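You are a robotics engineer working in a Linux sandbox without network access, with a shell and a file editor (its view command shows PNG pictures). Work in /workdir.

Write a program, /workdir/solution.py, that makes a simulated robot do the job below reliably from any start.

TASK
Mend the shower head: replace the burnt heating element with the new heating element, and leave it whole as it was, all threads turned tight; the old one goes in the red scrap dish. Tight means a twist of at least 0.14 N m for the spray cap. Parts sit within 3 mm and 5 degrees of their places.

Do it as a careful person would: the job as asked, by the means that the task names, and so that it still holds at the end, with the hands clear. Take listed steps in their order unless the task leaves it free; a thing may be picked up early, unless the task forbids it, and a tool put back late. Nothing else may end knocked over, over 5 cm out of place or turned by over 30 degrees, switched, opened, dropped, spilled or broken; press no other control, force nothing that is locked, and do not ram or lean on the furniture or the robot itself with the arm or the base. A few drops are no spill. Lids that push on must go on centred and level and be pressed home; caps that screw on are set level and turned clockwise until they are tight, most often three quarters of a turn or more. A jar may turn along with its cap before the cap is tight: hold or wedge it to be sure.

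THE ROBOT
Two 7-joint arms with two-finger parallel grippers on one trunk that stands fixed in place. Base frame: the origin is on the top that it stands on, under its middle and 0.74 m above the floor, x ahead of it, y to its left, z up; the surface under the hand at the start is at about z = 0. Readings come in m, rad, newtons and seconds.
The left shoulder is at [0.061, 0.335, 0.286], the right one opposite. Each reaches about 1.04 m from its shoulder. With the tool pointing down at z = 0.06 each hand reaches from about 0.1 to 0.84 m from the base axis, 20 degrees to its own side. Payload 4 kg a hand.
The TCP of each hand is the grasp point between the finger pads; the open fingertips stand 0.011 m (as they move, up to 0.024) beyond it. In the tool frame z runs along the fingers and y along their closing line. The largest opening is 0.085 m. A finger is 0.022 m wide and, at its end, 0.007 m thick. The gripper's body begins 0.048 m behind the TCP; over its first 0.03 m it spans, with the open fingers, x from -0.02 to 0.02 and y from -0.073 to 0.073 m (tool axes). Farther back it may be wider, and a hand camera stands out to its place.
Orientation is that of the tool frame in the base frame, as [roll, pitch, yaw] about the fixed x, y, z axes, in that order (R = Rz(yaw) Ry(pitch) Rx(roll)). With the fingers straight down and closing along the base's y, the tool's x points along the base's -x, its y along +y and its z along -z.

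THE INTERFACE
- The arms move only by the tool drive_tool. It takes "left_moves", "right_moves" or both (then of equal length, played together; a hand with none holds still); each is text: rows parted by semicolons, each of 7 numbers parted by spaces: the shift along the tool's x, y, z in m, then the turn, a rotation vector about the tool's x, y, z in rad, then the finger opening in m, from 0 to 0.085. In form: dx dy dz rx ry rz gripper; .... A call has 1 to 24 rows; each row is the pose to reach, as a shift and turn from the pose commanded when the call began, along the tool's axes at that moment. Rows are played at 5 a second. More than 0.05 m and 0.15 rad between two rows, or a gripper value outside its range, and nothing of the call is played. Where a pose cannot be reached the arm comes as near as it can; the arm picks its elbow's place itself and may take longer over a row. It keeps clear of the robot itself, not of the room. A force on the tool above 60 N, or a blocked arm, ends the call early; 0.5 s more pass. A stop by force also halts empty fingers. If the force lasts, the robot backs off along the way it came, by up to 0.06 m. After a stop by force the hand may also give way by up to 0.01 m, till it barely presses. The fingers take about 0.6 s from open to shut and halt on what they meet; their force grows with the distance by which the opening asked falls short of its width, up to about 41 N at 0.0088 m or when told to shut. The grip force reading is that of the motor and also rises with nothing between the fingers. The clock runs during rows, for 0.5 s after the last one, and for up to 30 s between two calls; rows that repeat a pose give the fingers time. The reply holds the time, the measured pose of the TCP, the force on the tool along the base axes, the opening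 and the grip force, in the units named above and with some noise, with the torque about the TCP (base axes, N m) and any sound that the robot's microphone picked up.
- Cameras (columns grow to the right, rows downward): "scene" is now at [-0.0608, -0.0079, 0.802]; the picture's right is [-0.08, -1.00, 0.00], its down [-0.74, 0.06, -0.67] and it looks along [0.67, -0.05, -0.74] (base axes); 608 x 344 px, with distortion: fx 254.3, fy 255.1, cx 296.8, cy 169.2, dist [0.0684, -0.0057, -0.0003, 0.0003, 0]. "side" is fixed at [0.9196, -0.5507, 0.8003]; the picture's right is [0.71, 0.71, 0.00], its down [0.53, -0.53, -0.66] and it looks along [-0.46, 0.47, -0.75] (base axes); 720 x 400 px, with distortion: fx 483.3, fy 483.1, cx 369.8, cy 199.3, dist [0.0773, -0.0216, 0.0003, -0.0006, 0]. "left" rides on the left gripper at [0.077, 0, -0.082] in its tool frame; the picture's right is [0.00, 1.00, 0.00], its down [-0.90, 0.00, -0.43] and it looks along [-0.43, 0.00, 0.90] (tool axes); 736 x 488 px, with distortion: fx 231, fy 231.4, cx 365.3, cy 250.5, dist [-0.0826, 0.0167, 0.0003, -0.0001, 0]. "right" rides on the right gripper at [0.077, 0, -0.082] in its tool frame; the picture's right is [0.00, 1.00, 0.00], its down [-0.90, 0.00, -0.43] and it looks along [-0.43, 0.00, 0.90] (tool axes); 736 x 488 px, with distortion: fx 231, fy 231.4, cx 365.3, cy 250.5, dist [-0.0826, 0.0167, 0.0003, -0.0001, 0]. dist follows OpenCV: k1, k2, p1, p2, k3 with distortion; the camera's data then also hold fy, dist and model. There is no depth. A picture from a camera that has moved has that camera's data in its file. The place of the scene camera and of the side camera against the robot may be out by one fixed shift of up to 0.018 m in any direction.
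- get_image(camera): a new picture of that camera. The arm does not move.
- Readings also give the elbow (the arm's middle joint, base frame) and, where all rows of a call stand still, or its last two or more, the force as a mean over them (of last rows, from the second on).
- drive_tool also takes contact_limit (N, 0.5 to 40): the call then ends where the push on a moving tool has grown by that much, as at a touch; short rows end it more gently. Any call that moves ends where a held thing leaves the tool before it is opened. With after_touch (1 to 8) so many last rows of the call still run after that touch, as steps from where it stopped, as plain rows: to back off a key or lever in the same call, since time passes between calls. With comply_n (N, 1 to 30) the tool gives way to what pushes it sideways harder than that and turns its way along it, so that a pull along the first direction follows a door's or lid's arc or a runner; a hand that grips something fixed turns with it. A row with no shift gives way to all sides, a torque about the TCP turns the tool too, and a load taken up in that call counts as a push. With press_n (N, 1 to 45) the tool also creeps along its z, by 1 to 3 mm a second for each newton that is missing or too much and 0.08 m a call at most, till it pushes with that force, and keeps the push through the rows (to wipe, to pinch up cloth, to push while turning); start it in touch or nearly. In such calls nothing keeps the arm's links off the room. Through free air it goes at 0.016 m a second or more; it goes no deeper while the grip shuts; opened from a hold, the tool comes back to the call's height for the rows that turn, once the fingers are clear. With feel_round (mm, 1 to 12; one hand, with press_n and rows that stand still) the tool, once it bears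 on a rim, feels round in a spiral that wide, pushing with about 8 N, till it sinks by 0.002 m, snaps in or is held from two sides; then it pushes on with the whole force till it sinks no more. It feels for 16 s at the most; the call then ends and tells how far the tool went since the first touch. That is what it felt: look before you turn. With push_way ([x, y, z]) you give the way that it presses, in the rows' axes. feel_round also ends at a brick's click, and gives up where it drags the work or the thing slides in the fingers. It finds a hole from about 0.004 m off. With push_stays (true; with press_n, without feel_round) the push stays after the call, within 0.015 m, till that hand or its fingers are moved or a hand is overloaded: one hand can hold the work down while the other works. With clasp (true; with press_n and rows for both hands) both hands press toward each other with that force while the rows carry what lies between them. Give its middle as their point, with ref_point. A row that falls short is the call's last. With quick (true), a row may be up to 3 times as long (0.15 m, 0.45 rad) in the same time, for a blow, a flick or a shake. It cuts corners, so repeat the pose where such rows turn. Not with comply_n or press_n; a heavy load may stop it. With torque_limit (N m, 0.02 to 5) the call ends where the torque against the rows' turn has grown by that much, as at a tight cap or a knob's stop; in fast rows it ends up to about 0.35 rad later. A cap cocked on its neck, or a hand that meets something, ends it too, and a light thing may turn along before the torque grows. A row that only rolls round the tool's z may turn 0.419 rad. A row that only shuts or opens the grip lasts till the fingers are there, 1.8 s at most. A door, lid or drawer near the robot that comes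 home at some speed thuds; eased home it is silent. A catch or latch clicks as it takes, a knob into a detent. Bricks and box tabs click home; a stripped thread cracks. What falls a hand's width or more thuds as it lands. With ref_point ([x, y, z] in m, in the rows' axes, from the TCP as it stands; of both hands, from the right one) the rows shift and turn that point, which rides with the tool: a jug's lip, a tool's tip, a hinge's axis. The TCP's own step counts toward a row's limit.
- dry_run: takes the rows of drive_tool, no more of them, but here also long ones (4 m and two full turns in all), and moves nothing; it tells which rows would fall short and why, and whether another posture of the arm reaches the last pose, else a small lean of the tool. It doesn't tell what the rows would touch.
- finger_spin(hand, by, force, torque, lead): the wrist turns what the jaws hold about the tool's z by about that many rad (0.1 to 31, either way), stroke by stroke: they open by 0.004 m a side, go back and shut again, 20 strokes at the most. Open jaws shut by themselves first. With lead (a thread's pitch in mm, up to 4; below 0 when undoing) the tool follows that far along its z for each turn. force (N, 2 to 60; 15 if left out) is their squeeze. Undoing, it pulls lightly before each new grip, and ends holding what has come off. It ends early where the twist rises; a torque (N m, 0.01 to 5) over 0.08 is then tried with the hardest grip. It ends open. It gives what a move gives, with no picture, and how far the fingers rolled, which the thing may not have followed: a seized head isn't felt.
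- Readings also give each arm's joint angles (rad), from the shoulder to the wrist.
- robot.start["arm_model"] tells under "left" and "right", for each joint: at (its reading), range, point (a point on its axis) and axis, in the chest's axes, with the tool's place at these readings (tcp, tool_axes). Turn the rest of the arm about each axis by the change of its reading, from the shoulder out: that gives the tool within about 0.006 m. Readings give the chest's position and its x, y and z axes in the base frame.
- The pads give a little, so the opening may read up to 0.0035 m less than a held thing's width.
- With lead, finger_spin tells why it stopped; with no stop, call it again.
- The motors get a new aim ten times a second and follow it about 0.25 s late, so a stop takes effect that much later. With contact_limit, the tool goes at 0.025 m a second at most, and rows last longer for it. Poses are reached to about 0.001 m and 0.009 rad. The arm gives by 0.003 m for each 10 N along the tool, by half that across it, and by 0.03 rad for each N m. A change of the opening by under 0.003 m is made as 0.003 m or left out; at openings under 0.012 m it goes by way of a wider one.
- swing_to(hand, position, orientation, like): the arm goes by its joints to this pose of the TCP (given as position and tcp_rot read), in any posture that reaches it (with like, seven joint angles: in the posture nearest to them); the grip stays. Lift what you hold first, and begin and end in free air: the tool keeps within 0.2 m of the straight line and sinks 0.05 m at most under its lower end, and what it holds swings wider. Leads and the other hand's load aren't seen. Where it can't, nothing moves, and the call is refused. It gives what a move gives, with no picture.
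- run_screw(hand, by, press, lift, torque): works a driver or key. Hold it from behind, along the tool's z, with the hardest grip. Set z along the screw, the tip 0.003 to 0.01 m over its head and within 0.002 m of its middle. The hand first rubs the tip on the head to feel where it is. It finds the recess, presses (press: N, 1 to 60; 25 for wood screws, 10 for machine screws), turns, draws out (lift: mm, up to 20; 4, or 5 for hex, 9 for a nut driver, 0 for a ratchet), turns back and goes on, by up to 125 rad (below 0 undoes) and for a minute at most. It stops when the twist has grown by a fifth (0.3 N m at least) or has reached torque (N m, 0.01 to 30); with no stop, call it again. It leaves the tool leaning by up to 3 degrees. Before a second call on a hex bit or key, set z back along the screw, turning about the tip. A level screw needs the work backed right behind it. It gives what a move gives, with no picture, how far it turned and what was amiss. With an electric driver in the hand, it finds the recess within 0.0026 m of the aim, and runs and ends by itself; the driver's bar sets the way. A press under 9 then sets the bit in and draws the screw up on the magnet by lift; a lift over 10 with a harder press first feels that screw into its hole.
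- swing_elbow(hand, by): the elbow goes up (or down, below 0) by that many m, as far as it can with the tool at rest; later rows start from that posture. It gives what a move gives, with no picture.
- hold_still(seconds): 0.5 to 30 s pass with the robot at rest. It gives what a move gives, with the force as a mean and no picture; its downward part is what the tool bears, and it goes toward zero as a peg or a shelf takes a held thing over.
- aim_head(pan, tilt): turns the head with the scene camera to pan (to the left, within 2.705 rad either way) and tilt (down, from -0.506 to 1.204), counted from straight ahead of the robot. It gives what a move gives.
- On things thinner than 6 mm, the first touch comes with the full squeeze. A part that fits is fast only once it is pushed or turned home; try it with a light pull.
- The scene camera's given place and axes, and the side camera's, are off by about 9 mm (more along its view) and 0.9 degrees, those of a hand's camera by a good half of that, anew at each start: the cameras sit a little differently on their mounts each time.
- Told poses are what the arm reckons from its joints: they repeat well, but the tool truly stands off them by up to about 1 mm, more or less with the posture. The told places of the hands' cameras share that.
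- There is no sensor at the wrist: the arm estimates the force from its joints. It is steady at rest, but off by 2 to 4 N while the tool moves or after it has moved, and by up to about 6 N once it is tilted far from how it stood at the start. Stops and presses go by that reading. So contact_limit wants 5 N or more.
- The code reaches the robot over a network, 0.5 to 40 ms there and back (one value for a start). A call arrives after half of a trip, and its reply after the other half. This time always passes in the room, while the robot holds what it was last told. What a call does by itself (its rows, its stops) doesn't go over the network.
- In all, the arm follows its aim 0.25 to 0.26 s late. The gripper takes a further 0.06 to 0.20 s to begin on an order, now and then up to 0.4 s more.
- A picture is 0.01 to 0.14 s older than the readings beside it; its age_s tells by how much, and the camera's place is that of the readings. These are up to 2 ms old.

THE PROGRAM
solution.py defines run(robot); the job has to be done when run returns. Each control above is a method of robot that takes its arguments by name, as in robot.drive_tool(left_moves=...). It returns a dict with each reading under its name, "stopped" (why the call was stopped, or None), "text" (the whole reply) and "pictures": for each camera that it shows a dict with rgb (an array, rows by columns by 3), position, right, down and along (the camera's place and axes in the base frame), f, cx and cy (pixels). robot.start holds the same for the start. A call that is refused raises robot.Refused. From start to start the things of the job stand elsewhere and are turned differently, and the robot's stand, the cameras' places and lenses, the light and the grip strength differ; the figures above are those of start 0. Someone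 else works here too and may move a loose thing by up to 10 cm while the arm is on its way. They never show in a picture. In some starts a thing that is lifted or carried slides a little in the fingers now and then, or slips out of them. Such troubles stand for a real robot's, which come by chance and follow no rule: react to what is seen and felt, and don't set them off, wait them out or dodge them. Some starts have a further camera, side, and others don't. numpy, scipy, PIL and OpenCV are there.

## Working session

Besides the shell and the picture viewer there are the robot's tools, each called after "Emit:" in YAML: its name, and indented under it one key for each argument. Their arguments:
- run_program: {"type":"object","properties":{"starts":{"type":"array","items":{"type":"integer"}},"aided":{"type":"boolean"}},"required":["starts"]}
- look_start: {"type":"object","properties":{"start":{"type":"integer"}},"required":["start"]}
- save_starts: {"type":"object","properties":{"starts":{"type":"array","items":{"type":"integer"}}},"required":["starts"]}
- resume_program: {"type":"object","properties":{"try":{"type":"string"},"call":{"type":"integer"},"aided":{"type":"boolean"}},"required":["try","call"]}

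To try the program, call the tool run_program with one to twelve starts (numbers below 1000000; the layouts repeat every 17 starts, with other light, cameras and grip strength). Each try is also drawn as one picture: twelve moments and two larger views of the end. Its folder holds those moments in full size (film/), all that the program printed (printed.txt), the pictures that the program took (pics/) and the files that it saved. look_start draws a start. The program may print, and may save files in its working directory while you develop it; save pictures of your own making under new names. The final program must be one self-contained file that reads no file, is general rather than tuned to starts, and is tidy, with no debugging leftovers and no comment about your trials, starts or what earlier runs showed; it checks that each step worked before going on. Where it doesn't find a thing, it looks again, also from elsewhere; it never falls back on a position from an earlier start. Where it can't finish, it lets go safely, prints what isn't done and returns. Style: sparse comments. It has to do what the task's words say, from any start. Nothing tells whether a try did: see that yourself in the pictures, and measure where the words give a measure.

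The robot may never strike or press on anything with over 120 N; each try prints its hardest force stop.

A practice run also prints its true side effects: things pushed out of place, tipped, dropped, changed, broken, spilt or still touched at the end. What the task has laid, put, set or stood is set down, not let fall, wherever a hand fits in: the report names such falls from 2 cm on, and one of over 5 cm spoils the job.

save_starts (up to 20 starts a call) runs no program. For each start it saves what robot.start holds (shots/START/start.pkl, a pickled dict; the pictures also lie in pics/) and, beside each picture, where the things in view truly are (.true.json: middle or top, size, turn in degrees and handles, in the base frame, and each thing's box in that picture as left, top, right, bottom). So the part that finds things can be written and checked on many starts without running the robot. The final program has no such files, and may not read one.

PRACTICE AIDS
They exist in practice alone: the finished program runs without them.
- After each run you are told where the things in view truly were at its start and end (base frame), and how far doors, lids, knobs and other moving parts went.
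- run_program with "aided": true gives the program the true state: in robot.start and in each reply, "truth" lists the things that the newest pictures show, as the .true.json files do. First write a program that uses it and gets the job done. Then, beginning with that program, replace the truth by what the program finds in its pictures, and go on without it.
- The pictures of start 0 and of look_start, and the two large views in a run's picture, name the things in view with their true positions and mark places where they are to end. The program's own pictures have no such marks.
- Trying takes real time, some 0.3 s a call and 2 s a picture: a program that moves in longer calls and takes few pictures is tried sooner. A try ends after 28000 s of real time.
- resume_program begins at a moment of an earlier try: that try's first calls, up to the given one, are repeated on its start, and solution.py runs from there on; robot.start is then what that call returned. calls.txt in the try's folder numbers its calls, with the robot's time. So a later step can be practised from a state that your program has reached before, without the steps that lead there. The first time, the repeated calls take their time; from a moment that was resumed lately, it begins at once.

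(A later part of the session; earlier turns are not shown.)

```bash
cd /workdir/dev && ls && wc -l src/*.py && cat mk.sh && cat src/h_job.py
```

```text
aid.py
base.py
cal.py
dbg.py
draw.py
e1.py
e10.py
e2.py
e3.py
e4.py
e5.py
e6.py
e7.py
e8.py
e9.py
ed.py
events.py
forces.py
g1.txt
g2.txt
geo.py
h7.py
ih.py
lg.py
mk.sh
model.py
off.py
s1.py
seen.py
src
src_028
src_033
src_034
src_038
t1.py
t10.py
t11.py
t12.py
t13.py
t14.py
t15.py
t16.py
t17.py
t18.py
t19.py
t2.py
t20.py
t21.py
t22.py
t23.py
t24.py
t25.py
t26.py
t27.py
t28.py
t29.py
t3.py
t30.py
t4.py
t5.py
t6.py
t7.py
t8.py
t9.py
util.py
vt.py
x.py
   76 src/a_geom.py
  105 src/b_chain.py
  125 src/c_view.py
  136 src/cz_match.py
   67 src/d_space.py
  319 src/e_arm.py
  262 src/f_things.py
  568 src/h_job.py
 1658 total
#!/bin/bash
# mk.sh [aid] [extra python line]
cd /workdir/dev
if [ "$1" = aid ]; then cat src/*.py dbg.py aid.py > ../solution.py; else cat src/*.py dbg.py > ../solution.py; fi
echo "$2" >> ../solution.py
python -c "import py_compile;py_compile.compile('../solution.py',doraise=True)"
class Job:
    LEANS = (0.0, 0.3, -0.3, 0.5, -0.5, 0.7, 0.9)

    def __init__(self, robot):
        self.rig = Rig(robot)
        self.space = self.rig.space
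        self.dish = Dish('scrap dish', 'red', 0.09, 0.025, 0.4)
        self.tray = Dish('tray', 'green', 0.14, 0.012, -0.3)
        self.cap, self.disc, self.chamber = Cap(), Disc(), Chamber()
        self.old = Element('burnt element', 'black', 'light', -0.4)
        self.new = Element('new element', 'orange', 'warmth', 0.4)
        self.body = Body([self.old, self.chamber, self.disc, self.cap])
        self.space.things = [self.body, self.dish, self.tray, self.new]
        self.main, self.helper = self.rig.arms
        self.home = self.home_yaw = None
        self.lane = []

    # Finding things

    def raise_hands(self):
        for arm in self.rig.arms:
            if arm.position[2] < 0.5:
                arm.rise()
        for arm in sorted(self.rig.arms, key=lambda arm: -abs(arm.position[1])):
            arm.go(arm.rest_pose(azimuth(arm.position - arm.chain.shoulder)))
            arm.rest()

    def survey(self):
        """Finds the things roughly and maps the free room."""
        rig, body, ahead = self.rig, self.body, np.array([0.2, 0, 0])
        near, far = [], []
        for arm in rig.arms:
            arm.rest()
            for opening in (0, 0.085):
                arm.grip(opening)
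                near.append(arm.look().learn_table(plane(ahead, 0.2, 0.02)))
            arm.note_ledge(near[-2:])
        for pan in (-0.8, 0.8, 0.0):
            rig.call('aim_head', pan=pan, tilt=1.0)
            far.append(rig.look('scene').learn_table(plane(ahead, 0.2, 0.02)))
        for thing in (self.dish, self.tray):
            self.spot(thing, ahead, (far, 0.85), (near, 0.85))
        self.spot(body, (self.dish.position + self.tray.position) / 2, (far, 0.4), (near, 0.4), (far + near, 0.85))
        self.main, self.helper = sorted(rig.arms, key=lambda arm: abs(norm((body.position - arm.chain.shoulder)[:2]) - 0.46))
        things = [self.dish, self.tray, body]
        near += [self.overlook(self.helper, thing.position) for thing in (body, self.tray)]
        self.helper.rest()
        near += [self.overlook(self.main, thing.position) for thing in things]
        for view in far + near:
            view.learn_table(np.concatenate([thing.position + 0.12 * heading(around(30)) for thing in things]))
        for thing in things:
            self.spot(thing, thing.position, (near[-3:], 0.2), (near + far, 0.3))
        self.spot(self.new, self.tray.position, (near[-3:], 0.12), (near + far, 0.3))
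        for view in far + near:
            self.space.carve(view, 7 if view in far else 4, body.position)
        self.space.wood[norm(self.space.ground - body.position, axis=2) < 0.125] += 0.01
        self.space.refresh()

    def spot(self, thing, near, *chances):
        for views, within in chances:
            for place in peaks(*[thing.likelihood(view, near, within) for view in views]):
                return thing.stand(self.ground(thing, place), thing.yaw)
        raise Trouble(f'the {thing.name} is not in sight')

    def ground(self, thing, place):
        """The point of the table, the tray or the dish under a place."""
        inside = any(norm((place - dish.position)[:2]) < 0.8 * dish.radius for dish in (self.tray, self.dish))
        return at_height(place, 0.004 * (inside and isinstance(thing, Element)))

    def overlook(self, arm, place):
        out = azimuth(place - arm.chain.shoulder)
        arm.go(arm.choose([Pose(at_height(place, z) - back * heading(out), downward(out, lean, out + PI), 8 * abs(back) + abs(lean - 0.45) - 4 * z)
                           for back, lean, z in product(np.arange(-0.2, 0.6, 0.05), (0, 0.45, 0.8), (0.53, 0.6, 0.67))]))
        return arm.look()

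    def inspect(self, arm, place, distance, side=0.0):
        """A picture in which a place lies clear of the fingers."""
        out = azimuth(place - arm.chain.shoulder)
        poses = []
        for angle, lean, more in product(around(8), (0, 0.4, 0.8), (0, 0.05, 0.12)):
            rotation = downward(out + side + angle, lean, out + PI)
            poses.append(Pose(place - rotation @ [0.06, 0, distance + more], rotation, abs(wrap(angle)) + 2 * lean + 15 * more))
        arm.go(arm.choose(poses))
        return arm.look()

    def search(self, arm, thing):
        """Looks from high up, then closely at whatever resembles the thing."""
        for side in (0, 2, -2):
            view = self.inspect(arm, thing.position, 0.28, side)
            places = peaks(thing.likelihood(view, at_height(thing.position, 0), 0.35))[:3]
            if thing.askew:
                places.insert(0 if self.over_body(thing.position) else 3, self.body.position)
            for place in places:
                with suppress(Trouble):
                    if self.locate(arm, thing, place, side) if thing.askew else \
                            thing.find(self.inspect(arm, place, 0.13, side), self.ground(thing, place)):
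                        return
        raise Trouble(f'the {thing.name} is not in sight')

    def over_body(self, place):
        return norm((place - self.body.position)[:2]) < 0.09

    def locate(self, arm, part, place, side):
        """Looks for a fallen part from three sides."""
        body = self.body
        views = [self.inspect(arm, at_height(place, 0.07 if self.over_body(place) else 0.01), 0.1, side + angle) for angle in (-1.8, 1.8, 0)]
        pose, share = part.locate(views, place)
        if share < 0.38:
            return False
        part.position, part.rotation = pose.position, pose.rotation
        if part is self.cap and norm((pose.position - at_height(body.position, part.seat)) * [0.4, 0.4, 1]) < 0.008:
            self.space.things.remove(part)
            body.parts.append(part)
            part.askew = False
            body.find(views[-1])
        elif pose.rotation[2, 2] > 0.99 and pose.position[2] < self.ground(part, pose.position)[2] + 0.003:
            part.askew = False
            part.stand(self.ground(part, pose.position), part.yaw)
        return True

    def approach(self, arm, thing, poses, rise, back):
        """Looks at a thing from near one of `poses()` till it stays put; gives that pose."""
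        for _ in range(6):
            plan = arm.choose(poses(), [(0, 0), (rise, back)], touch=self.contacts(thing))
            arm.go(plan.raised(rise, back))
            if not thing.find(arm.look(), self.ground(thing, thing.position)):
                self.search(arm, thing)
            elif plan.gap(pose := min(poses(), key=plan.gap)) < 0.014:
                return pose
        raise Trouble(f'the {thing.name} does not stay in one place')

    def watch_body(self):
        view = self.main.look()
        if not self.body.find(view):
            raise Trouble('the shower head does not show')
        return view

    def calibrate(self, arm):
        """Finds how a hand's camera sits on its mount, from pictures of the cap's holes."""
        body, cap, sightings = self.body, self.cap, []
        first = self.approach(arm, body, cap.grasps, 0.05, 0)
        for angle, rise, back in ((0, 0.09, 0.08), (-2, 0.06, 0.04), (2, 0.06, 0.04), (0, 0.035, 0.07), (0, 0.025, 0)):
            wish = Pose(first.position, turn(angle * UP) @ first.rotation)
            poses = [Pose(first.position, pose.rotation, 25 * wish.gap(pose)).raised(rise, back) for pose in cap.grasps()]
            arm.go(arm.choose(poses, touch=self.contacts()))
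            view = arm.look()
            pose, share = cap.sight(view, cap.position)
            if share > 0.6:
                sightings.append((view, cap.holes, nearest_rings(hole_radii(view, cap.holes, pose.raised(cap.FACE)))))
        if len(sightings) < 4:
            raise Trouble('the holes of the spray cap do not show')

        def misses(x):
            face = Pose(at_height(x[6:], cap.seat + cap.FACE), np.eye(3))
            return 1000 * np.concatenate([hole_radii(view.mount(x[:6]), holes, face) - rings for view, holes, rings in sightings])
        fit = least_squares(misses, np.r_[np.zeros(6), body.position[:2]], x_scale=0.001, loss='soft_l1', f_scale=0.3)
        if np.percentile(abs(fit.fun), 90) > 0.4:
            raise Trouble('the pictures of the spray cap do not agree')
        arm.mount = fit.x[:6]
        body.find(arm.look())

    # Taking and setting down

    def contacts(self, *things):
        return [*things, self.body, self.tray, self.dish]

    def close_on(self, arm, part, pose):
        arm.move(pose.raised(0, out=0.035).position, pose.rotation)
        if arm.move(pose.position, pose.rotation, step=0.005, contact_limit=10):
            raise Trouble(f'the fingers met something at the {part.name}')
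        arm.settle(pose)
        if abs(arm.grip(0) - part.span(pose.rotation)) > 0.004:
            raise Trouble(f'the grip missed the {part.name}')
        part.grasp = Pose((part.position - arm.position) @ arm.rotation * [1, 0, 1], pose.rotation.T @ part.rotation)

    def carry(self, arm, part):
        centres = (part.outline() - arm.position) @ arm.rotation
        arm.held, arm.last, arm.load = part, part, np.column_stack([centres, np.full(len(centres), 0.01)])
        part.fast = False
        (self.body.parts if part in self.body.parts else self.space.things).remove(part)

    def deliver(self, arm, holder):
        holder.append(arm.held)
        arm.held, arm.load = None, arm.load[:0]

    def take(self, arm, part, leans=(0.0,)):
        arm.grip(part.opening)
        pose = self.approach(arm, self.body if part in self.body.parts else part, lambda: part.grasps(leans), 0.04, 0.03)
        self.close_on(arm, part, pose)
        self.carry(arm, part)
        arm.move(arm.position + (0.06 if part.askew else 0.035) * UP, step=0.012)
        self.check_grip(arm)

    def check_grip(self, arm):
        part = arm.held
        arm.look()
        if (part.grasp.position + part.hold * part.grasp.rotation[:, 2])[2] > 0.007 and part.grasp.rotation[2, 2] < -0.9:
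            raise Trouble(f'the {part.name} slid in the fingers')

    def release(self, arm, part):
        arm.unload()
        arm.grip(part.opening)
        arm.move(arm.position + 0.045 * UP, step=0.02)

    def free_places(self, part, reach, spacing):
        """Bare places on the table with their costs, near the shower head and in the main arm's reach."""
        edge, bare = self.space.table()
        ground = self.space.ground

        def distance(point):
            return norm((ground - point)[..., :2], axis=2)
        away = np.min([distance(top) - radius for thing in self.space.things if thing is not part for top, radius in thing.pillars()], 0)
        room = np.min([edge - 0.03, bare - 0.008, away], 0) - max(part.radius, 0.03)
        cost = 3 * distance(self.body.position) + 25 * (0.04 - room).clip(0) + 10 * (0.14 - edge).clip(0)
        cost += sum(20 * (0.1 + part.radius - distance(point)).clip(0) for point in self.lane)
        out = distance(self.main.chain.shoulder)
        cost[(room < 0.01) | (out < reach[0]) | (out > reach[1])] = np.inf
        while np.isfinite(cost.min()):
            place = ground.reshape(-1, 3)[cost.argmin()]
            yield place, cost.min()
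            cost[distance(place) < spacing] = np.inf

    def lower(self, arm, pose):
        part = arm.held
        arm.move(pose.position + 0.012 * UP, pose.rotation)
        if not arm.touch_down(pose, 0.01, 5):
            raise Trouble(f'there is nothing to set the {part.name} on')
        self.deliver(arm, self.space.things)
        self.release(arm, part)
        part.askew = part.rotation[2, 2] < 0.8
        part.stand(self.ground(part, part.position), part.yaw)

    def set_down(self, arm, places):
        """Sets the held part down in the cheapest of some poses."""
        def poses():
            return [arm.held.tool_pose(*place) for place in places]
        plan = arm.choose(poses(), [(0,), (0.045, 0.03)], touch=[arm.held])
        arm.go(plan.raised(0.035))
        arm.look()
        self.lower(arm, min(poses(), key=plan.gap))

    def park(self, arm, haste=0.0):
        """Stands the held part on a free place or, if the grasp does not allow that, lays it there."""
        part, places = arm.held, []
        leans = (0, PI / 2, -PI / 2) if part.grasp.rotation[2, 2] > -0.5 else (0,)
        for (place, cost), angle, lean in product(self.free_places(part, (0.28, 0.67), 0.04), around(6), leans):
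            cost += haste * norm(place - at_height(part.position, 0)) + 0.1 * abs(wrap(angle)) + 3 * abs(lean)
            places.append((place + part.radius * bool(lean) * UP, part.yaw + angle, cost, lean))
        self.set_down(arm, places)

    def bring_near(self):
        """Moves the shower head to where the arm is strong enough to pull and both hands have room."""
        arm, body, here = self.main, self.body, self.body.position
        if self.home is None:
            self.home_yaw = body.yaw
        sites = [(place, cost + 1) for place, cost in self.free_places(body, (0.32, 0.5), 0.06)][:10]
        sites.append((here, 40 * max(norm((here - arm.chain.shoulder)[:2]) - 0.5, 0)))
        options, parts = [], body.parts
        body.parts = [self.chamber]
        for place, cost in sites:
            body.stand(place, body.yaw)
            options += [(cost + strain, place, hold) for strain, _, hold in self.pull_plans(self.chamber)[:1]]
        body.parts = parts
        body.stand(here, body.yaw)
        if not options:
            raise Trouble('there is no place to work at')
        _, place, hold = min(options, key=lambda option: option[0])
        self.lane = [hold.raised(0, out=out).position for out in (0.06, 0.12, 0.18)]
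        if place is not here:
            self.take(arm, body)
            if self.home is None:
                self.home, self.home_yaw = at_height(body.position, 0), body.yaw
            self.set_down(arm, [(place, body.yaw + angle, 0.3 * abs(wrap(angle))) for angle in around(18)])
            self.watch_body()
        body.shut += body.proud

    def put_back(self):
        body = self.body
        home = body.position if self.home is None else self.home
        if norm(body.position - home) > 0.02 or abs(wrap(body.yaw - self.home_yaw)) > 0.2:
            self.take(self.main, body)
            self.set_down(self.main, [(home + shift, self.home_yaw + angle, 9 * abs(angle) + 150 * norm(shift))
                                      for shift, angle in product([np.zeros(3), *0.03 * heading(around(8))], (0, 0.2, -0.2))])
            self.watch_body()

    def discard(self):
        arm, old, dish = self.main, self.old, self.dish

        def poses():
            return [old.tool_pose(at_height(dish.position, 0.004 + 0.012 * abs(lean)), yaw, 5 * abs(lean), lean)
                    for yaw, lean in product(around(16), (0, 0.15, -0.15, 0.3, -0.3, 0.45, -0.45))]
        self.lower(arm, self.approach(arm, dish, poses, 0.05, 0))
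        if not peaks(arm.look().spots(old.colour, 0.01, at_height(dish.position, 0.02), 0.045)):
            raise Trouble('the burnt element does not show in the dish')

    def fetch(self):
        """Stands the new element where the main hand can take it from straight above."""
        new = self.new
        options = [(pose.cost + 2 * (arm is self.helper), pose, arm) for arm in self.rig.arms
                   for pose in arm.rank(new.grasps(self.LEANS), [(0, 0), (0.04, 0.03)], opening=new.opening, touch=self.contacts(new),
                                        beside=arm.partner.spheres(arm.partner.posture(arm.partner.rest_pose())))[:1]]
        if not options:
            raise Trouble('the new element is out of reach')
        _, pose, arm = min(options, key=lambda option: option[0])
        if arm is self.helper or pose.rotation[2, 2] > -0.99:
            arm.partner.rest()
            if not arm.mount.any():
                self.calibrate(arm)
            self.take(arm, new, self.LEANS)
            self.park(arm)
            self.helper.rest()

    # The threaded cap

    def twist_room(self, postures, sense):
        return self.main.twist_room(postures, sense, opening=self.cap.opening, touch=self.contacts())

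    def seize_cap(self, sense):
        """Grips the cap in a posture that leaves room to turn it."""
        arm, cap = self.main, self.cap
        plans = arm.rank(cap.grasps(), [(0,), (0.035,)], touch=self.contacts())
        if not plans:
            raise Trouble('the spray cap is out of reach')
        rooms = self.twist_room([arm.posture(plan) for plan in plans], sense)
        best = plans[np.argmin([plan.cost - room for plan, room in zip(plans, rooms)])]
        self.close_on(arm, cap, self.approach(arm, self.body, lambda: [Pose(cap.position + cap.hold * UP, best.rotation, swivel=best.swivel)], 0.035, 0))

    def screw(self, angle, press, step=0.3):
        """Turns the gripped cap counter-clockwise; tells how far the body turned along despite the press."""
        arm, sense, body_yaw = self.main, np.sign(angle), self.body.yaw
        for _ in range(16):
            if self.twist_room([arm.joints], sense)[0] < min(abs(angle), 0.6):
                self.release(arm, self.cap)
                self.seize_cap(sense)
            stroke, yaw = sense * min(*self.twist_room([arm.joints], sense), abs(angle), 19 * step), arm.yaw
            arm.twist(stroke, Body.PITCH, step, press_n=press)
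            self.cap.carried(arm)
            angle -= stroke + wrap(arm.yaw - yaw - stroke)
            if sense * angle < 0.08:
                self.watch_body()
                return sense * wrap(self.body.yaw - body_yaw)
        raise Trouble('the wrist has no room to turn the cap')

    def unscrew(self):
        arm, body, cap = self.main, self.body, self.cap
        cap.stand(cap.position, body.yaw)
        arm.grip(cap.opening)
        self.seize_cap(1)
        shut = body.proud < 0.0015
        if shut and all(self.screw(0.6, press, 0.1) > 0.4 for press in (30, 45)):
            raise Trouble('the spray cap does not come loose')
        free = shut and self.screw(Body.THREAD + 0.3, 10) < 0.3 and body.proud > 0.0035
        for _ in range(17):
            # At the thread's end the cap drags the body along.
            free = free or self.screw(0.6, 25) > 0.25
        if body.proud < 0.003:
            raise Trouble('the spray cap does not come off')
        self.carry(arm, cap)
        arm.move(at_height(arm.position, 0.185), step=0.012)

    def tighten(self):
        """Turns till the body, pressed on the table with 30 N, turns along: about 0.4 N m."""
        self.screw(0.6 - Body.THREAD, 10)
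        for _ in range(36):
            if self.screw(-0.22, 30, 0.06) > 0.08 or self.body.proud < 0.001 and abs(self.main.read('wrist_torque')[2]) > 0.6:
                return
        raise Trouble('the spray cap does not get tight')

    # The parts that snap in

    def pull_plans(self, part):
        """Costs of grips on a part with holds on the rim that go with them, the best first."""
        arm, plans, contacts = self.main, [], self.contacts()
        shifts = [(0.002,), (0.015, 0, 0.04)]
        post = [v[..., :SHOULDER, :] if v.ndim > 1 else v[:SHOULDER] for v in arm.spheres()]
        rim = self.body.rim_poses()
        holds = self.helper.rank(rim, shifts, opening=0.085, touch=contacts, beside=post)
        rim = [pose for pose in rim if any(hold.position is pose.position for hold in holds[:80])]
        for pose in arm.rank(part.grasps(), [(0,), (0.06,)], opening=part.opening, touch=contacts)[:30]:
            if not holds or plans and pose.cost + holds[0].cost > plans[0][0] - 0.2:
                break
            centres, radii = arm.spheres([arm.posture(pose.raised(rise)) for rise in (0, 0.03, 0.06)], part.opening)
            for hold in self.helper.rank(rim, shifts, opening=0.085, touch=contacts, beside=(centres.reshape(1, -1, 3), np.tile(radii, 3)))[:1]:
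                plans = sorted(plans + [(pose.cost + hold.cost, pose, hold)], key=lambda plan: plan[0])
        return plans

    def hold_down(self, part):
        """Brings the main hand over a part and presses the body on the table with the other."""
        arm, helper, body = self.main, self.helper, self.body
        arm.grip(part.opening)
        helper.grip(0.085)
        for _ in range(5):
            helper.rest()
            place, plans = body.position, self.pull_plans(part)
            if not plans:
                break
            _, pose, hold = plans[0]
            arm.go(pose.raised(0.04))
            if not body.find(arm.look()):
                self.search(arm, body)
                continue
            if norm(body.position - place) < 0.01:
                helper.go(hold.raised(0.015, out=0.04))
                self.watch_body()
            if norm(body.position - place) < 0.01:
                hold.position = hold.position + body.position - place
                helper.move(hold.position + 0.008 * UP, hold.rotation, step=0.015)
                if not (helper.touch_down(hold, 0.008) and helper.bear_down(32 if part is self.chamber else 20)):
                    helper.shunned.append(helper.joints)
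                    raise Trouble('the fingers get no hold on the rim')
                self.watch_body()
                return min(part.grasps(), key=pose.gap)
        raise Trouble('the two hands have no room at the shower head')

    def pull(self, part):
        arm = self.main
        pose = self.hold_down(part)
        self.close_on(arm, part, pose)
        self.rig.heard = ''
        for _ in range(12):
            if part.fast:
                arm.move(arm.position + 0.002 * UP, step=0.002)
                part.fast = 'pop' not in self.rig.heard
        if part.fast:
            arm.touch_down(arm, 0.024, 40)
            raise Trouble(f'the {part.name} does not come off')
        self.carry(arm, part)
        arm.move(at_height(arm.position, part.hold + 0.096), step=0.012)
        self.helper.withdraw()
        self.helper.rest()

    def press(self, part, force):
        if 'snap' not in self.rig.heard:
            self.main.bear_down(force)
        part.fast = 'snap' in self.rig.heard

    def push_home(self, part):
        """Presses on the top with the fingertips, harder than a grip could."""
        arm, opening = self.main, max(part.width - 0.022, 0)
        arm.grip(opening)
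        top = Pose(at_height(self.body.position, part.seat + min(part.height, 0.048) + fingertip(opening)), downward(arm.yaw))
        arm.settle(top.raised(0.012))
        arm.touch_down(top, 0.004)
        self.press(part, 45)
        self.release(arm, part)
        if not part.fast:
            raise Trouble(f'the {part.name} does not snap in')

    def insert(self, part):
        """Lowers the held part into its seat, feeling for it where it catches."""
        arm, body = self.main, self.body
        unwound = Body.THREAD * (part is self.cap)
        foot = part.seat + Body.PITCH * unwound / (2 * PI) + 0.001 * part.snaps

        def poses():
            return [part.tool_pose(at_height(body.position, foot), body.yaw + unwound + angle, abs(wrap(angle)) ** 0.3) for angle in part.seat_yaws()]
        clear = max([body.height] + [other.seat + other.height for other in body.parts]) + 0.02 - foot
        plan = self.approach(arm, body, poses, clear, 0.02 + part.radius)
        arm.move(plan.position + clear * UP, plan.rotation)
        arm.look()
        pose = min(poses(), key=plan.gap)
        self.rig.heard = ''
        for hop in [np.zeros(3), *0.002 * heading(around(4))]:
            aim = Pose(pose.position + hop, pose.rotation)
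            arm.settle(aim.raised(0.012), part.grasp.position)
            arm.touch_down(aim, 0.004)
            if arm.position[2] > pose.position[2] + 0.0035:
                arm.drive(np.zeros((5, 6)), press_n=8, feel_round=3)
            if arm.position[2] < pose.position[2] + 0.0035 or 'snap' in self.rig.heard:
                return self.deliver(arm, body.parts)
            arm.move(arm.position + 0.006 * UP)
        raise Trouble(f'the {part.name} does not go in')

    # The job

    def remove(self, part):
        if part is self.cap and part in self.body.parts:
            self.unscrew()
        elif part.snaps and part in self.body.parts:
            self.pull(part)
        else:
            self.take(self.main, part)
        if part is self.old:
            self.discard()
        else:
            self.park(self.main)

    def mount(self, part):
        if part in self.body.parts:
            self.remove(part)
        if part is self.new:
            self.fetch()
        self.take(self.main, part)
        self.insert(part)
        if part is self.cap:
            self.tighten()
        if part.snaps:
            self.press(part, 22)
        self.release(self.main, part)
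        if part.snaps and not part.fast:
            self.watch_body()
            self.push_home(part)
        if not part.shows(self.watch_body()) or part is self.cap and self.body.proud > 0.0012:
            raise Trouble(f'the {part.name} does not sit right')

    def recover(self):
        """Brings the hands clear, sets down what they hold and stands up what they lost."""
        for arm in (self.main, self.helper):
            if arm.held and arm.width < arm.held.width - 0.006:
                arm.held.askew = True
                arm.held.stand(at_height(arm.held.position, 0), arm.held.yaw)
                self.deliver(arm, self.space.things)
            arm.withdraw()
        for arm in (self.helper, self.main):
            for _ in range(4):
                if arm.held:
                    arm.look()
                    self.park(arm, 20)
                elif arm.last and arm.last.askew:
                    self.search(arm, arm.last)
                    if arm.last.askew:
                        self.take(arm, arm.last, np.arange(-4, 5) * PI / 8 if arm.last.snaps else [0])
            self.helper.rest()

    def attempt(self, step):
        """Tries a step a few times; gives what is amiss if it keeps failing."""
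        amiss = None
        for _ in range(5):
            try:
                if amiss:
                    self.recover()
                step()
                return None
            except Trouble as trouble:
                amiss = str(trouble)
                print(f'Trouble: {amiss}.')
        return amiss

    def let_go(self):
        with suppress(Trouble):
            self.recover()
        for arm in self.rig.arms:
            with suppress(Trouble):
                if arm.held:
                    self.lower(arm, arm.held.tool_pose(at_height(arm.held.position, 0), arm.held.yaw))
                arm.rest()

    def steps(self):
        return [('raise the hands', self.raise_hands),
                ('find the things', self.survey),
                ('calibrate the camera', lambda: self.calibrate(self.main)),
                ('make room', self.bring_near),
                ('fetch the new element', self.fetch),
                *[(f'take out the {part.name}', partial(self.remove, part)) for part in (self.cap, self.disc, self.chamber, self.old)],
                *[(f'put in the {part.name}', partial(self.mount, part)) for part in (self.new, self.chamber, self.disc, self.cap)],
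                ('put the shower head back', self.put_back),
                ('clear the hands', lambda: self.main.rest())]


def run(robot):
    job = Job(robot)
    steps = job.steps()
    for index, (_, step) in enumerate(steps):
        if amiss := job.attempt(step):
            job.let_go()
            print(f'Stopped because {amiss}. Not done:', '; '.join(name for name, _ in steps[index:]))
            return
    print('The new element is in, the shower head is shut tight and the burnt element is in the dish.')
```

```bash
cd /workdir/dev && cat src/f_things.py
```

```text
class Thing:
    """A thing on the table; `position` is the middle of its foot."""

    def __init__(self, name, colour, solids):
        self.name, self.colour, self.solids = name, colour, solids
        self.radius = norm(solids[0].points[:, :2], axis=1).max()
        self.height = max(solid.points[:, 2].max() for solid in solids)
        self.position, self.rotation = np.zeros(3), np.eye(3)
        self.askew = False  # not known to stand upright on the table

    yaw = property(lambda self: azimuth(self.rotation[:, 0]))
    middle = property(lambda self: self.position + self.rotation[:, 2] * self.height / 2)

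    def stand(self, position, yaw):
        self.position, self.rotation = position, turn(yaw * UP)

    def pillars(self):
        """Tops and radii of upright cylinders that hold it."""
        cos, sin = abs(self.rotation[2, 2]), norm(self.rotation[:2, 2])
        return [(self.middle + UP * (cos * self.height / 2 + sin * self.radius), np.hypot(self.radius, sin * self.height / 2))]

    def placed(self):
        return [solid.moved(self.position, self.rotation) for solid in self.solids]

    def likelihood(self, view, near, within):
        return view.spots(self.colour, self.radius, near + 0.6 * self.height * UP, within)

    def match(self, view, place):
        return match_outline([view], self.solids, Pose(place, turn(self.yaw * UP)), SHIFTS[:2])

    def sight(self, view, near):
        """Its likeliest pose, and how much of what should show there does."""
        places = [near] + [at_height(place, near[2]) for place in peaks(self.likelihood(view, near, 0.16))[:3]]
        return best_match(self.match(view, place) for place in places)

    def find(self, view, near=None):
        pose, share = self.sight(view, self.position if near is None else near)
        if share > 0.38:
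            self.stand(pose.position, azimuth(pose.rotation[:, 0]))
        return share > 0.38


class Dish(Thing):
    def __init__(self, name, colour, side, height, contrast):
        corner = np.r_[cylinder(0.012, 0.004), cylinder(0.0145, height)]
        points = np.concatenate([corner + shift for shift in box(*[(0.015 - side / 2, side / 2 - 0.015)] * 2, [0])])
        super().__init__(name, colour, [Solid(points, 'red', contrast)])

    def likelihood(self, view, near, within):
        return view.spots(self.colour, 0.74 * self.radius, near + 0.6 * self.height * UP, within)

    def match(self, view, place):
        return match_any_yaw(view, self.solids, place, around(3) / 4, np.r_[SHIFTS[:2], SPIN])


class Part(Thing):
    """`width` is gripped with the TCP `hold` above the foot; in the body the foot is at `seat`."""

    DOUBT = 1.2  # how much better another grasp has to match before it is believed
    ROLLS = (0.0,)

    def __init__(self, name, colour, solids, width, hold, seat=0.0, snaps=False):
        super().__init__(name, colour, solids)
        self.width, self.hold, self.seat, self.snaps = width, hold, seat, snaps
        self.opening = width + 0.018
        self.grasp, self.fast = None, False

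    def grasps(self, leans=(0.0,)):
        poses, floor = [], min(solid.points[:, 2].min() for solid in self.placed())
        for (yaw, cost), lean in product(self.sides(), leans):
            rotation = self.rotation @ downward(yaw, lean, yaw + PI)
            position = self.position + (self.hold - 0.016) * self.rotation[:, 2] - 0.016 * rotation[:, 2]
            position[2] = max(position[2], floor + 0.002 + abs(rotation[2]) @ [0.011, self.opening / 2, fingertip(self.width)])
            poses.append(Pose(position, rotation, cost + 2 * abs(lean) + 2 * bool(lean) + 6 * abs(rotation[2, 1])))
        return poses

    def sides(self):
        """Directions from which to grip it, with their costs."""
        return [(yaw - self.yaw, 0) for yaw in around(24)]

    def span(self, rotation):
        return self.width

    def seat_yaws(self):
        return around(24)

    def tool_pose(self, position, yaw, cost=0.0, lean=0.0):
        """Where the tool has to be to bring the held part to a pose."""
        tool = turn(yaw * UP) @ turn(lean * self.grasp.rotation[1]) @ self.grasp.rotation.T
        return Pose(position - tool @ self.grasp.position, tool, cost)

    def carried(self, tool):
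        self.position, self.rotation = tool.position + tool.rotation @ self.grasp.position, tool.rotation @ self.grasp.rotation

    def track(self, view, tool):
        """Updates the grasp for any slide or turn between the pads."""
        x, y, z = tool.rotation.T
        self.carried(tool)
        swing = np.r_[np.cross(y, self.position - tool.position - 0.016 * z), y]
        freedoms = np.array([[*0.005 * x, 0, 0, 0], [*0.005 * z, 0, 0, 0], 0.2 * swing])
        (pose, share), (_, steady) = (self.refine(view, Pose(self.position, self.rotation), f) for f in (freedoms, freedoms / 8))
        if share > max(self.DOUBT * steady, 0.3):
            self.grasp = Pose((pose.position - tool.position) @ tool.rotation, tool.rotation.T @ pose.rotation)
            self.carried(tool)

    def refine(self, view, pose, freedoms):
        return match_outline([view], self.solids, pose, freedoms, bias=0.03)

    def find(self, view, near=None):
        return self.shows(view) if self.askew else super().find(view, near)

    def locate(self, views, near):
        """Its likeliest pose in any attitude, from pictures taken from several sides."""
        layers = [[self.likelihood(view, at_height(near, z), 0.08) for view in views] for z in np.arange(-0.025, 0.1, 0.005)]
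        grid, score = max(((maps[0][0], sum(score for _, score in maps)) for maps in layers), key=lambda layer: layer[1].max())
        middle, half = grid.reshape(-1, 3)[score.argmax()], self.height / 2
        solids = [solid.moved(-half * UP) for solid in self.solids]
        poses = [Pose(middle, Rotation.from_euler('ZYZ', (toward, tilt, roll)).as_matrix())
                 for tilt in np.arange(4) * PI / 6 for toward in around(1 + int(11 * np.sin(tilt))) for roll in self.ROLLS]
        for rounds, keep in (((0.6, 0.4), 6), ((0.5, 0.35, 0.25, 0.18, 0.12, 0.08, 0.05), 1)):
            matches = [match_outline(views, solids, pose, np.r_[SHIFTS, TILTS, SPIN], rounds, 0.001) for pose in poses]
            poses, shares = zip(*sorted(matches, key=lambda match: -match[1])[:keep])
        return poses[0].raised(0, out=half), shares[0]

    def shows(self, view):
        return self.refine(view, Pose(self.position, self.rotation), SHIFTS[:2] / 5)[1] > (0.14 if self.snaps else 0.35)

    def outline(self):
        """Centres of 1 cm spheres round its top and foot."""
        rings = np.concatenate([top + (radius - 0.008) * heading(around(8)) for top, radius in self.pillars()])
        return np.r_[rings - 0.009 * UP, rings * [1, 1, 0] + (self.position[2] + 0.009) * UP]


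class Cap(Part):
    FACE, DOUBT = 0.038, 0

    def __init__(self):
        solids = [Solid(np.r_[cylinder(0.06, 0, 0.018), cylinder(0.055, self.FACE)]), Solid(cylinder(0.022, self.FACE, 0.056))]
        super().__init__('spray cap', 'white', solids, 0.044, 0.0625, 0.056)
        self.holes = None

    def sight(self, view, near):
        return self.refine(view, Pose(near, turn(self.yaw * UP)), SHIFTS[:2])

    def locate(self, views, near):
        pose, _ = best_match(self.refine(view, Pose(at_height(near, z), turn(self.yaw * UP)), np.r_[SHIFTS[:2], wide * TILTS])
                             for view, z, wide in product(views, np.arange(0.01, 0.11, 0.03), (1, 2.3)))
        return best_match(self.refine(view, pose, np.r_[SHIFTS[:2], TILTS / 3]) for view in views)

    def refine(self, view, pose, freedoms):
        face = pose.raised(0, out=-self.FACE)
        starts = [face.moved(0.8 * shares @ freedoms[2:]) for shares in lattice(5, len(freedoms) - 2)]
        face, self.holes = max((match_holes(view, start, np.r_[SHIFTS, freedoms[2:]]) for start in starts), key=lambda found: len(found[1]))
        return face.raised(0, out=self.FACE), len(self.holes) / 50


class Disc(Part):
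    def __init__(self):
        plate = [Solid(cylinder(0.042, 0, 0.003), *look, flat=True) for look in (('warmth', -0.15), ('light', (0.1, -0.1)))]
        super().__init__('baffle disc', 'grey', [*plate, Solid(cylinder(0.011, 0.003, 0.016))], 0.022, 0.0295, 0.084)

    def likelihood(self, view, near, within):
        return view.circles('warmth', [(self.radius, -1)], near + 0.002 * UP, within)


class Chamber(Part):
    def __init__(self):
        cup, peg = np.r_[cylinder(0.0222, 0, 0.045), cylinder(0.02, 0.048)], cylinder(0.005, 0.048, 0.057)
        solids = [Solid(cup, 'warmth', -0.4), Solid(peg, 'warmth', -0.4)]
        super().__init__('heating chamber', 'blue', solids, 0.044, 0.054, 0.036, snaps=True)


class Element(Part):
    ROLLS = around(4) / 2

    def __init__(self, name, colour, *look):
        foot, head = box((-0.0115, 0.0115), (-0.007, 0.007), (0, 0.01)), box((-0.009, 0.009), (-0.007, 0.007), (0.031, 0.0425))
        coil = Solid(cylinder(0.008, 0.01, 0.031), *look) if colour == 'black' else Solid(cylinder(0.011, 0.01, 0.031))
        super().__init__(name, colour, [Solid(foot, *look), coil, Solid(head, *look)], 0.014, 0.0535, 0.036, snaps=True)

    def match(self, view, place):
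        return match_any_yaw(view, self.solids, place, self.yaw + around(6) / 2 - PI / 2, np.r_[SHIFTS[:2], SPIN])

    def sides(self):
        return zip(around(4), (0, 0.3, 0, 0.3))

    def span(self, rotation):
        return 0.018 if abs(rotation[:, 1] @ self.rotation[:, 0]) > 0.7 else self.width

    def seat_yaws(self):
        return around(2)


class Body(Part):
    """The shower head with the parts that are in it. It is carried by the knob of its cap."""

    PITCH, THREAD, DOUBT = 0.003, 3 * PI, 0

    def __init__(self, parts):
        self.barrel = Solid(np.r_[cylinder(0.05, 0), cylinder(0.059, 0.015, 0.056)])
        self.rims = [Solid(cylinder(radius, z), 'light', contrast, flat=True) for radius, z, contrast in
                     ((0.055, 0.065, 0.1), (0.05, 0.065, -0.1), (0.0265, 0.0415, 0.06), (0.0237, 0.0415, -0.06))]
        pipe = cylinder(0.0127, -0.124, -0.06)[:, ::-1] + 0.019 * UP
        wires = [np.r_[box([0.066], (y - 0.002, y + 0.002), [0.01]), box([0.079], (1.7 * y - 0.002, 1.7 * y + 0.002), [0.005])]
                 for y in (-0.0065, 0, 0.0065)]
        self.leads = [Solid(pipe, 'warmth', -0.1)] + [Solid(wire, 'red', c, flat=True) for wire, c in zip(wires, (0.25, 0.25, -0.2))]
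        super().__init__('shower head', 'white', [self.barrel, *self.rims, *self.leads], 0.044, 0.1185)
        self.parts, self.cap = parts, parts[-1]
        self.shut, self.proud = self.cap.seat, 0.0  # the height seen for the shut cap, and how much higher it is now
        for part in parts:
            part.fast = True

    def sight(self, view, near):
        if self.cap in self.parts:
            pose, share = self.cap.sight(view, at_height(near, self.cap.seat))
            self.proud = pose.position[2] - self.shut if share else self.proud
        else:
            pose, share = super().sight(view, near)
        pose, seen = match_any_yaw(view, self.leads + self.bulk(), at_height(pose.position, 0), self.yaw + around(12), SPIN)
        return Pose(pose.position, pose.rotation if seen > 0.24 else self.rotation), share

    def refine(self, view, pose, freedoms):
        pose, share = self.cap.refine(view, pose.raised(0, out=-self.cap.seat), freedoms)
        return pose.raised(0, out=self.cap.seat), share

    def locate(self, views, near):
        pose, share = self.cap.locate(views, near)
        return Pose(pose.raised(0, out=self.cap.seat).position, pose.rotation @ turn((self.yaw - self.cap.yaw) * UP)), share

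    def likelihood(self, view, near, within):
        if self.cap in self.parts:
            return view.spots(self.colour, 0.055, near + self.height * UP, within)
        return view.circles('light', [(0.055, 1), (0.05, -1)], near + self.height * UP, within)

    def match(self, view, place):
        return match_outline([view], self.rims + self.bulk(), Pose(place, turn(self.yaw * UP)), SHIFTS[:2])

    def bulk(self):
        return [self.barrel] + [solid.moved(part.seat * UP, shown=False) for part in self.parts for solid in part.solids]

    def stand(self, position, yaw):
        super().stand(position, yaw)
        for part in self.parts:
            if part is self.cap:
                part.stand(at_height(position, part.seat + max(self.proud, 0)), part.yaw)
            else:
                part.stand(at_height(position, part.seat), yaw)

    def pillars(self):
        pipe_and_wires = [(self.position + self.rotation @ [x, 0, 0.035], 0.018) for x in (-0.11, -0.08, 0.07)]
        return super().pillars() + pipe_and_wires + [pillar for part in self.parts for pillar in part.pillars()]

    def rim_poses(self):
        """Poses in which both open fingertips bear on the rim, near enough to its middle not to tip it."""
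        poses = []
        for side, (lean, roll) in product(around(24), [(0.9, 0), (1.05, 0), (1.15, PI), (1.3, PI)]):
            rotation = downward(side + roll, lean, side)
            edge = np.array([0.011 * np.cos(roll), 0, fingertip(0.085)])
            poses.append(Pose(at_height(self.position, self.height) + 0.026 * heading(side) - rotation @ edge, rotation, 0.5 * lean))
        return poses
```

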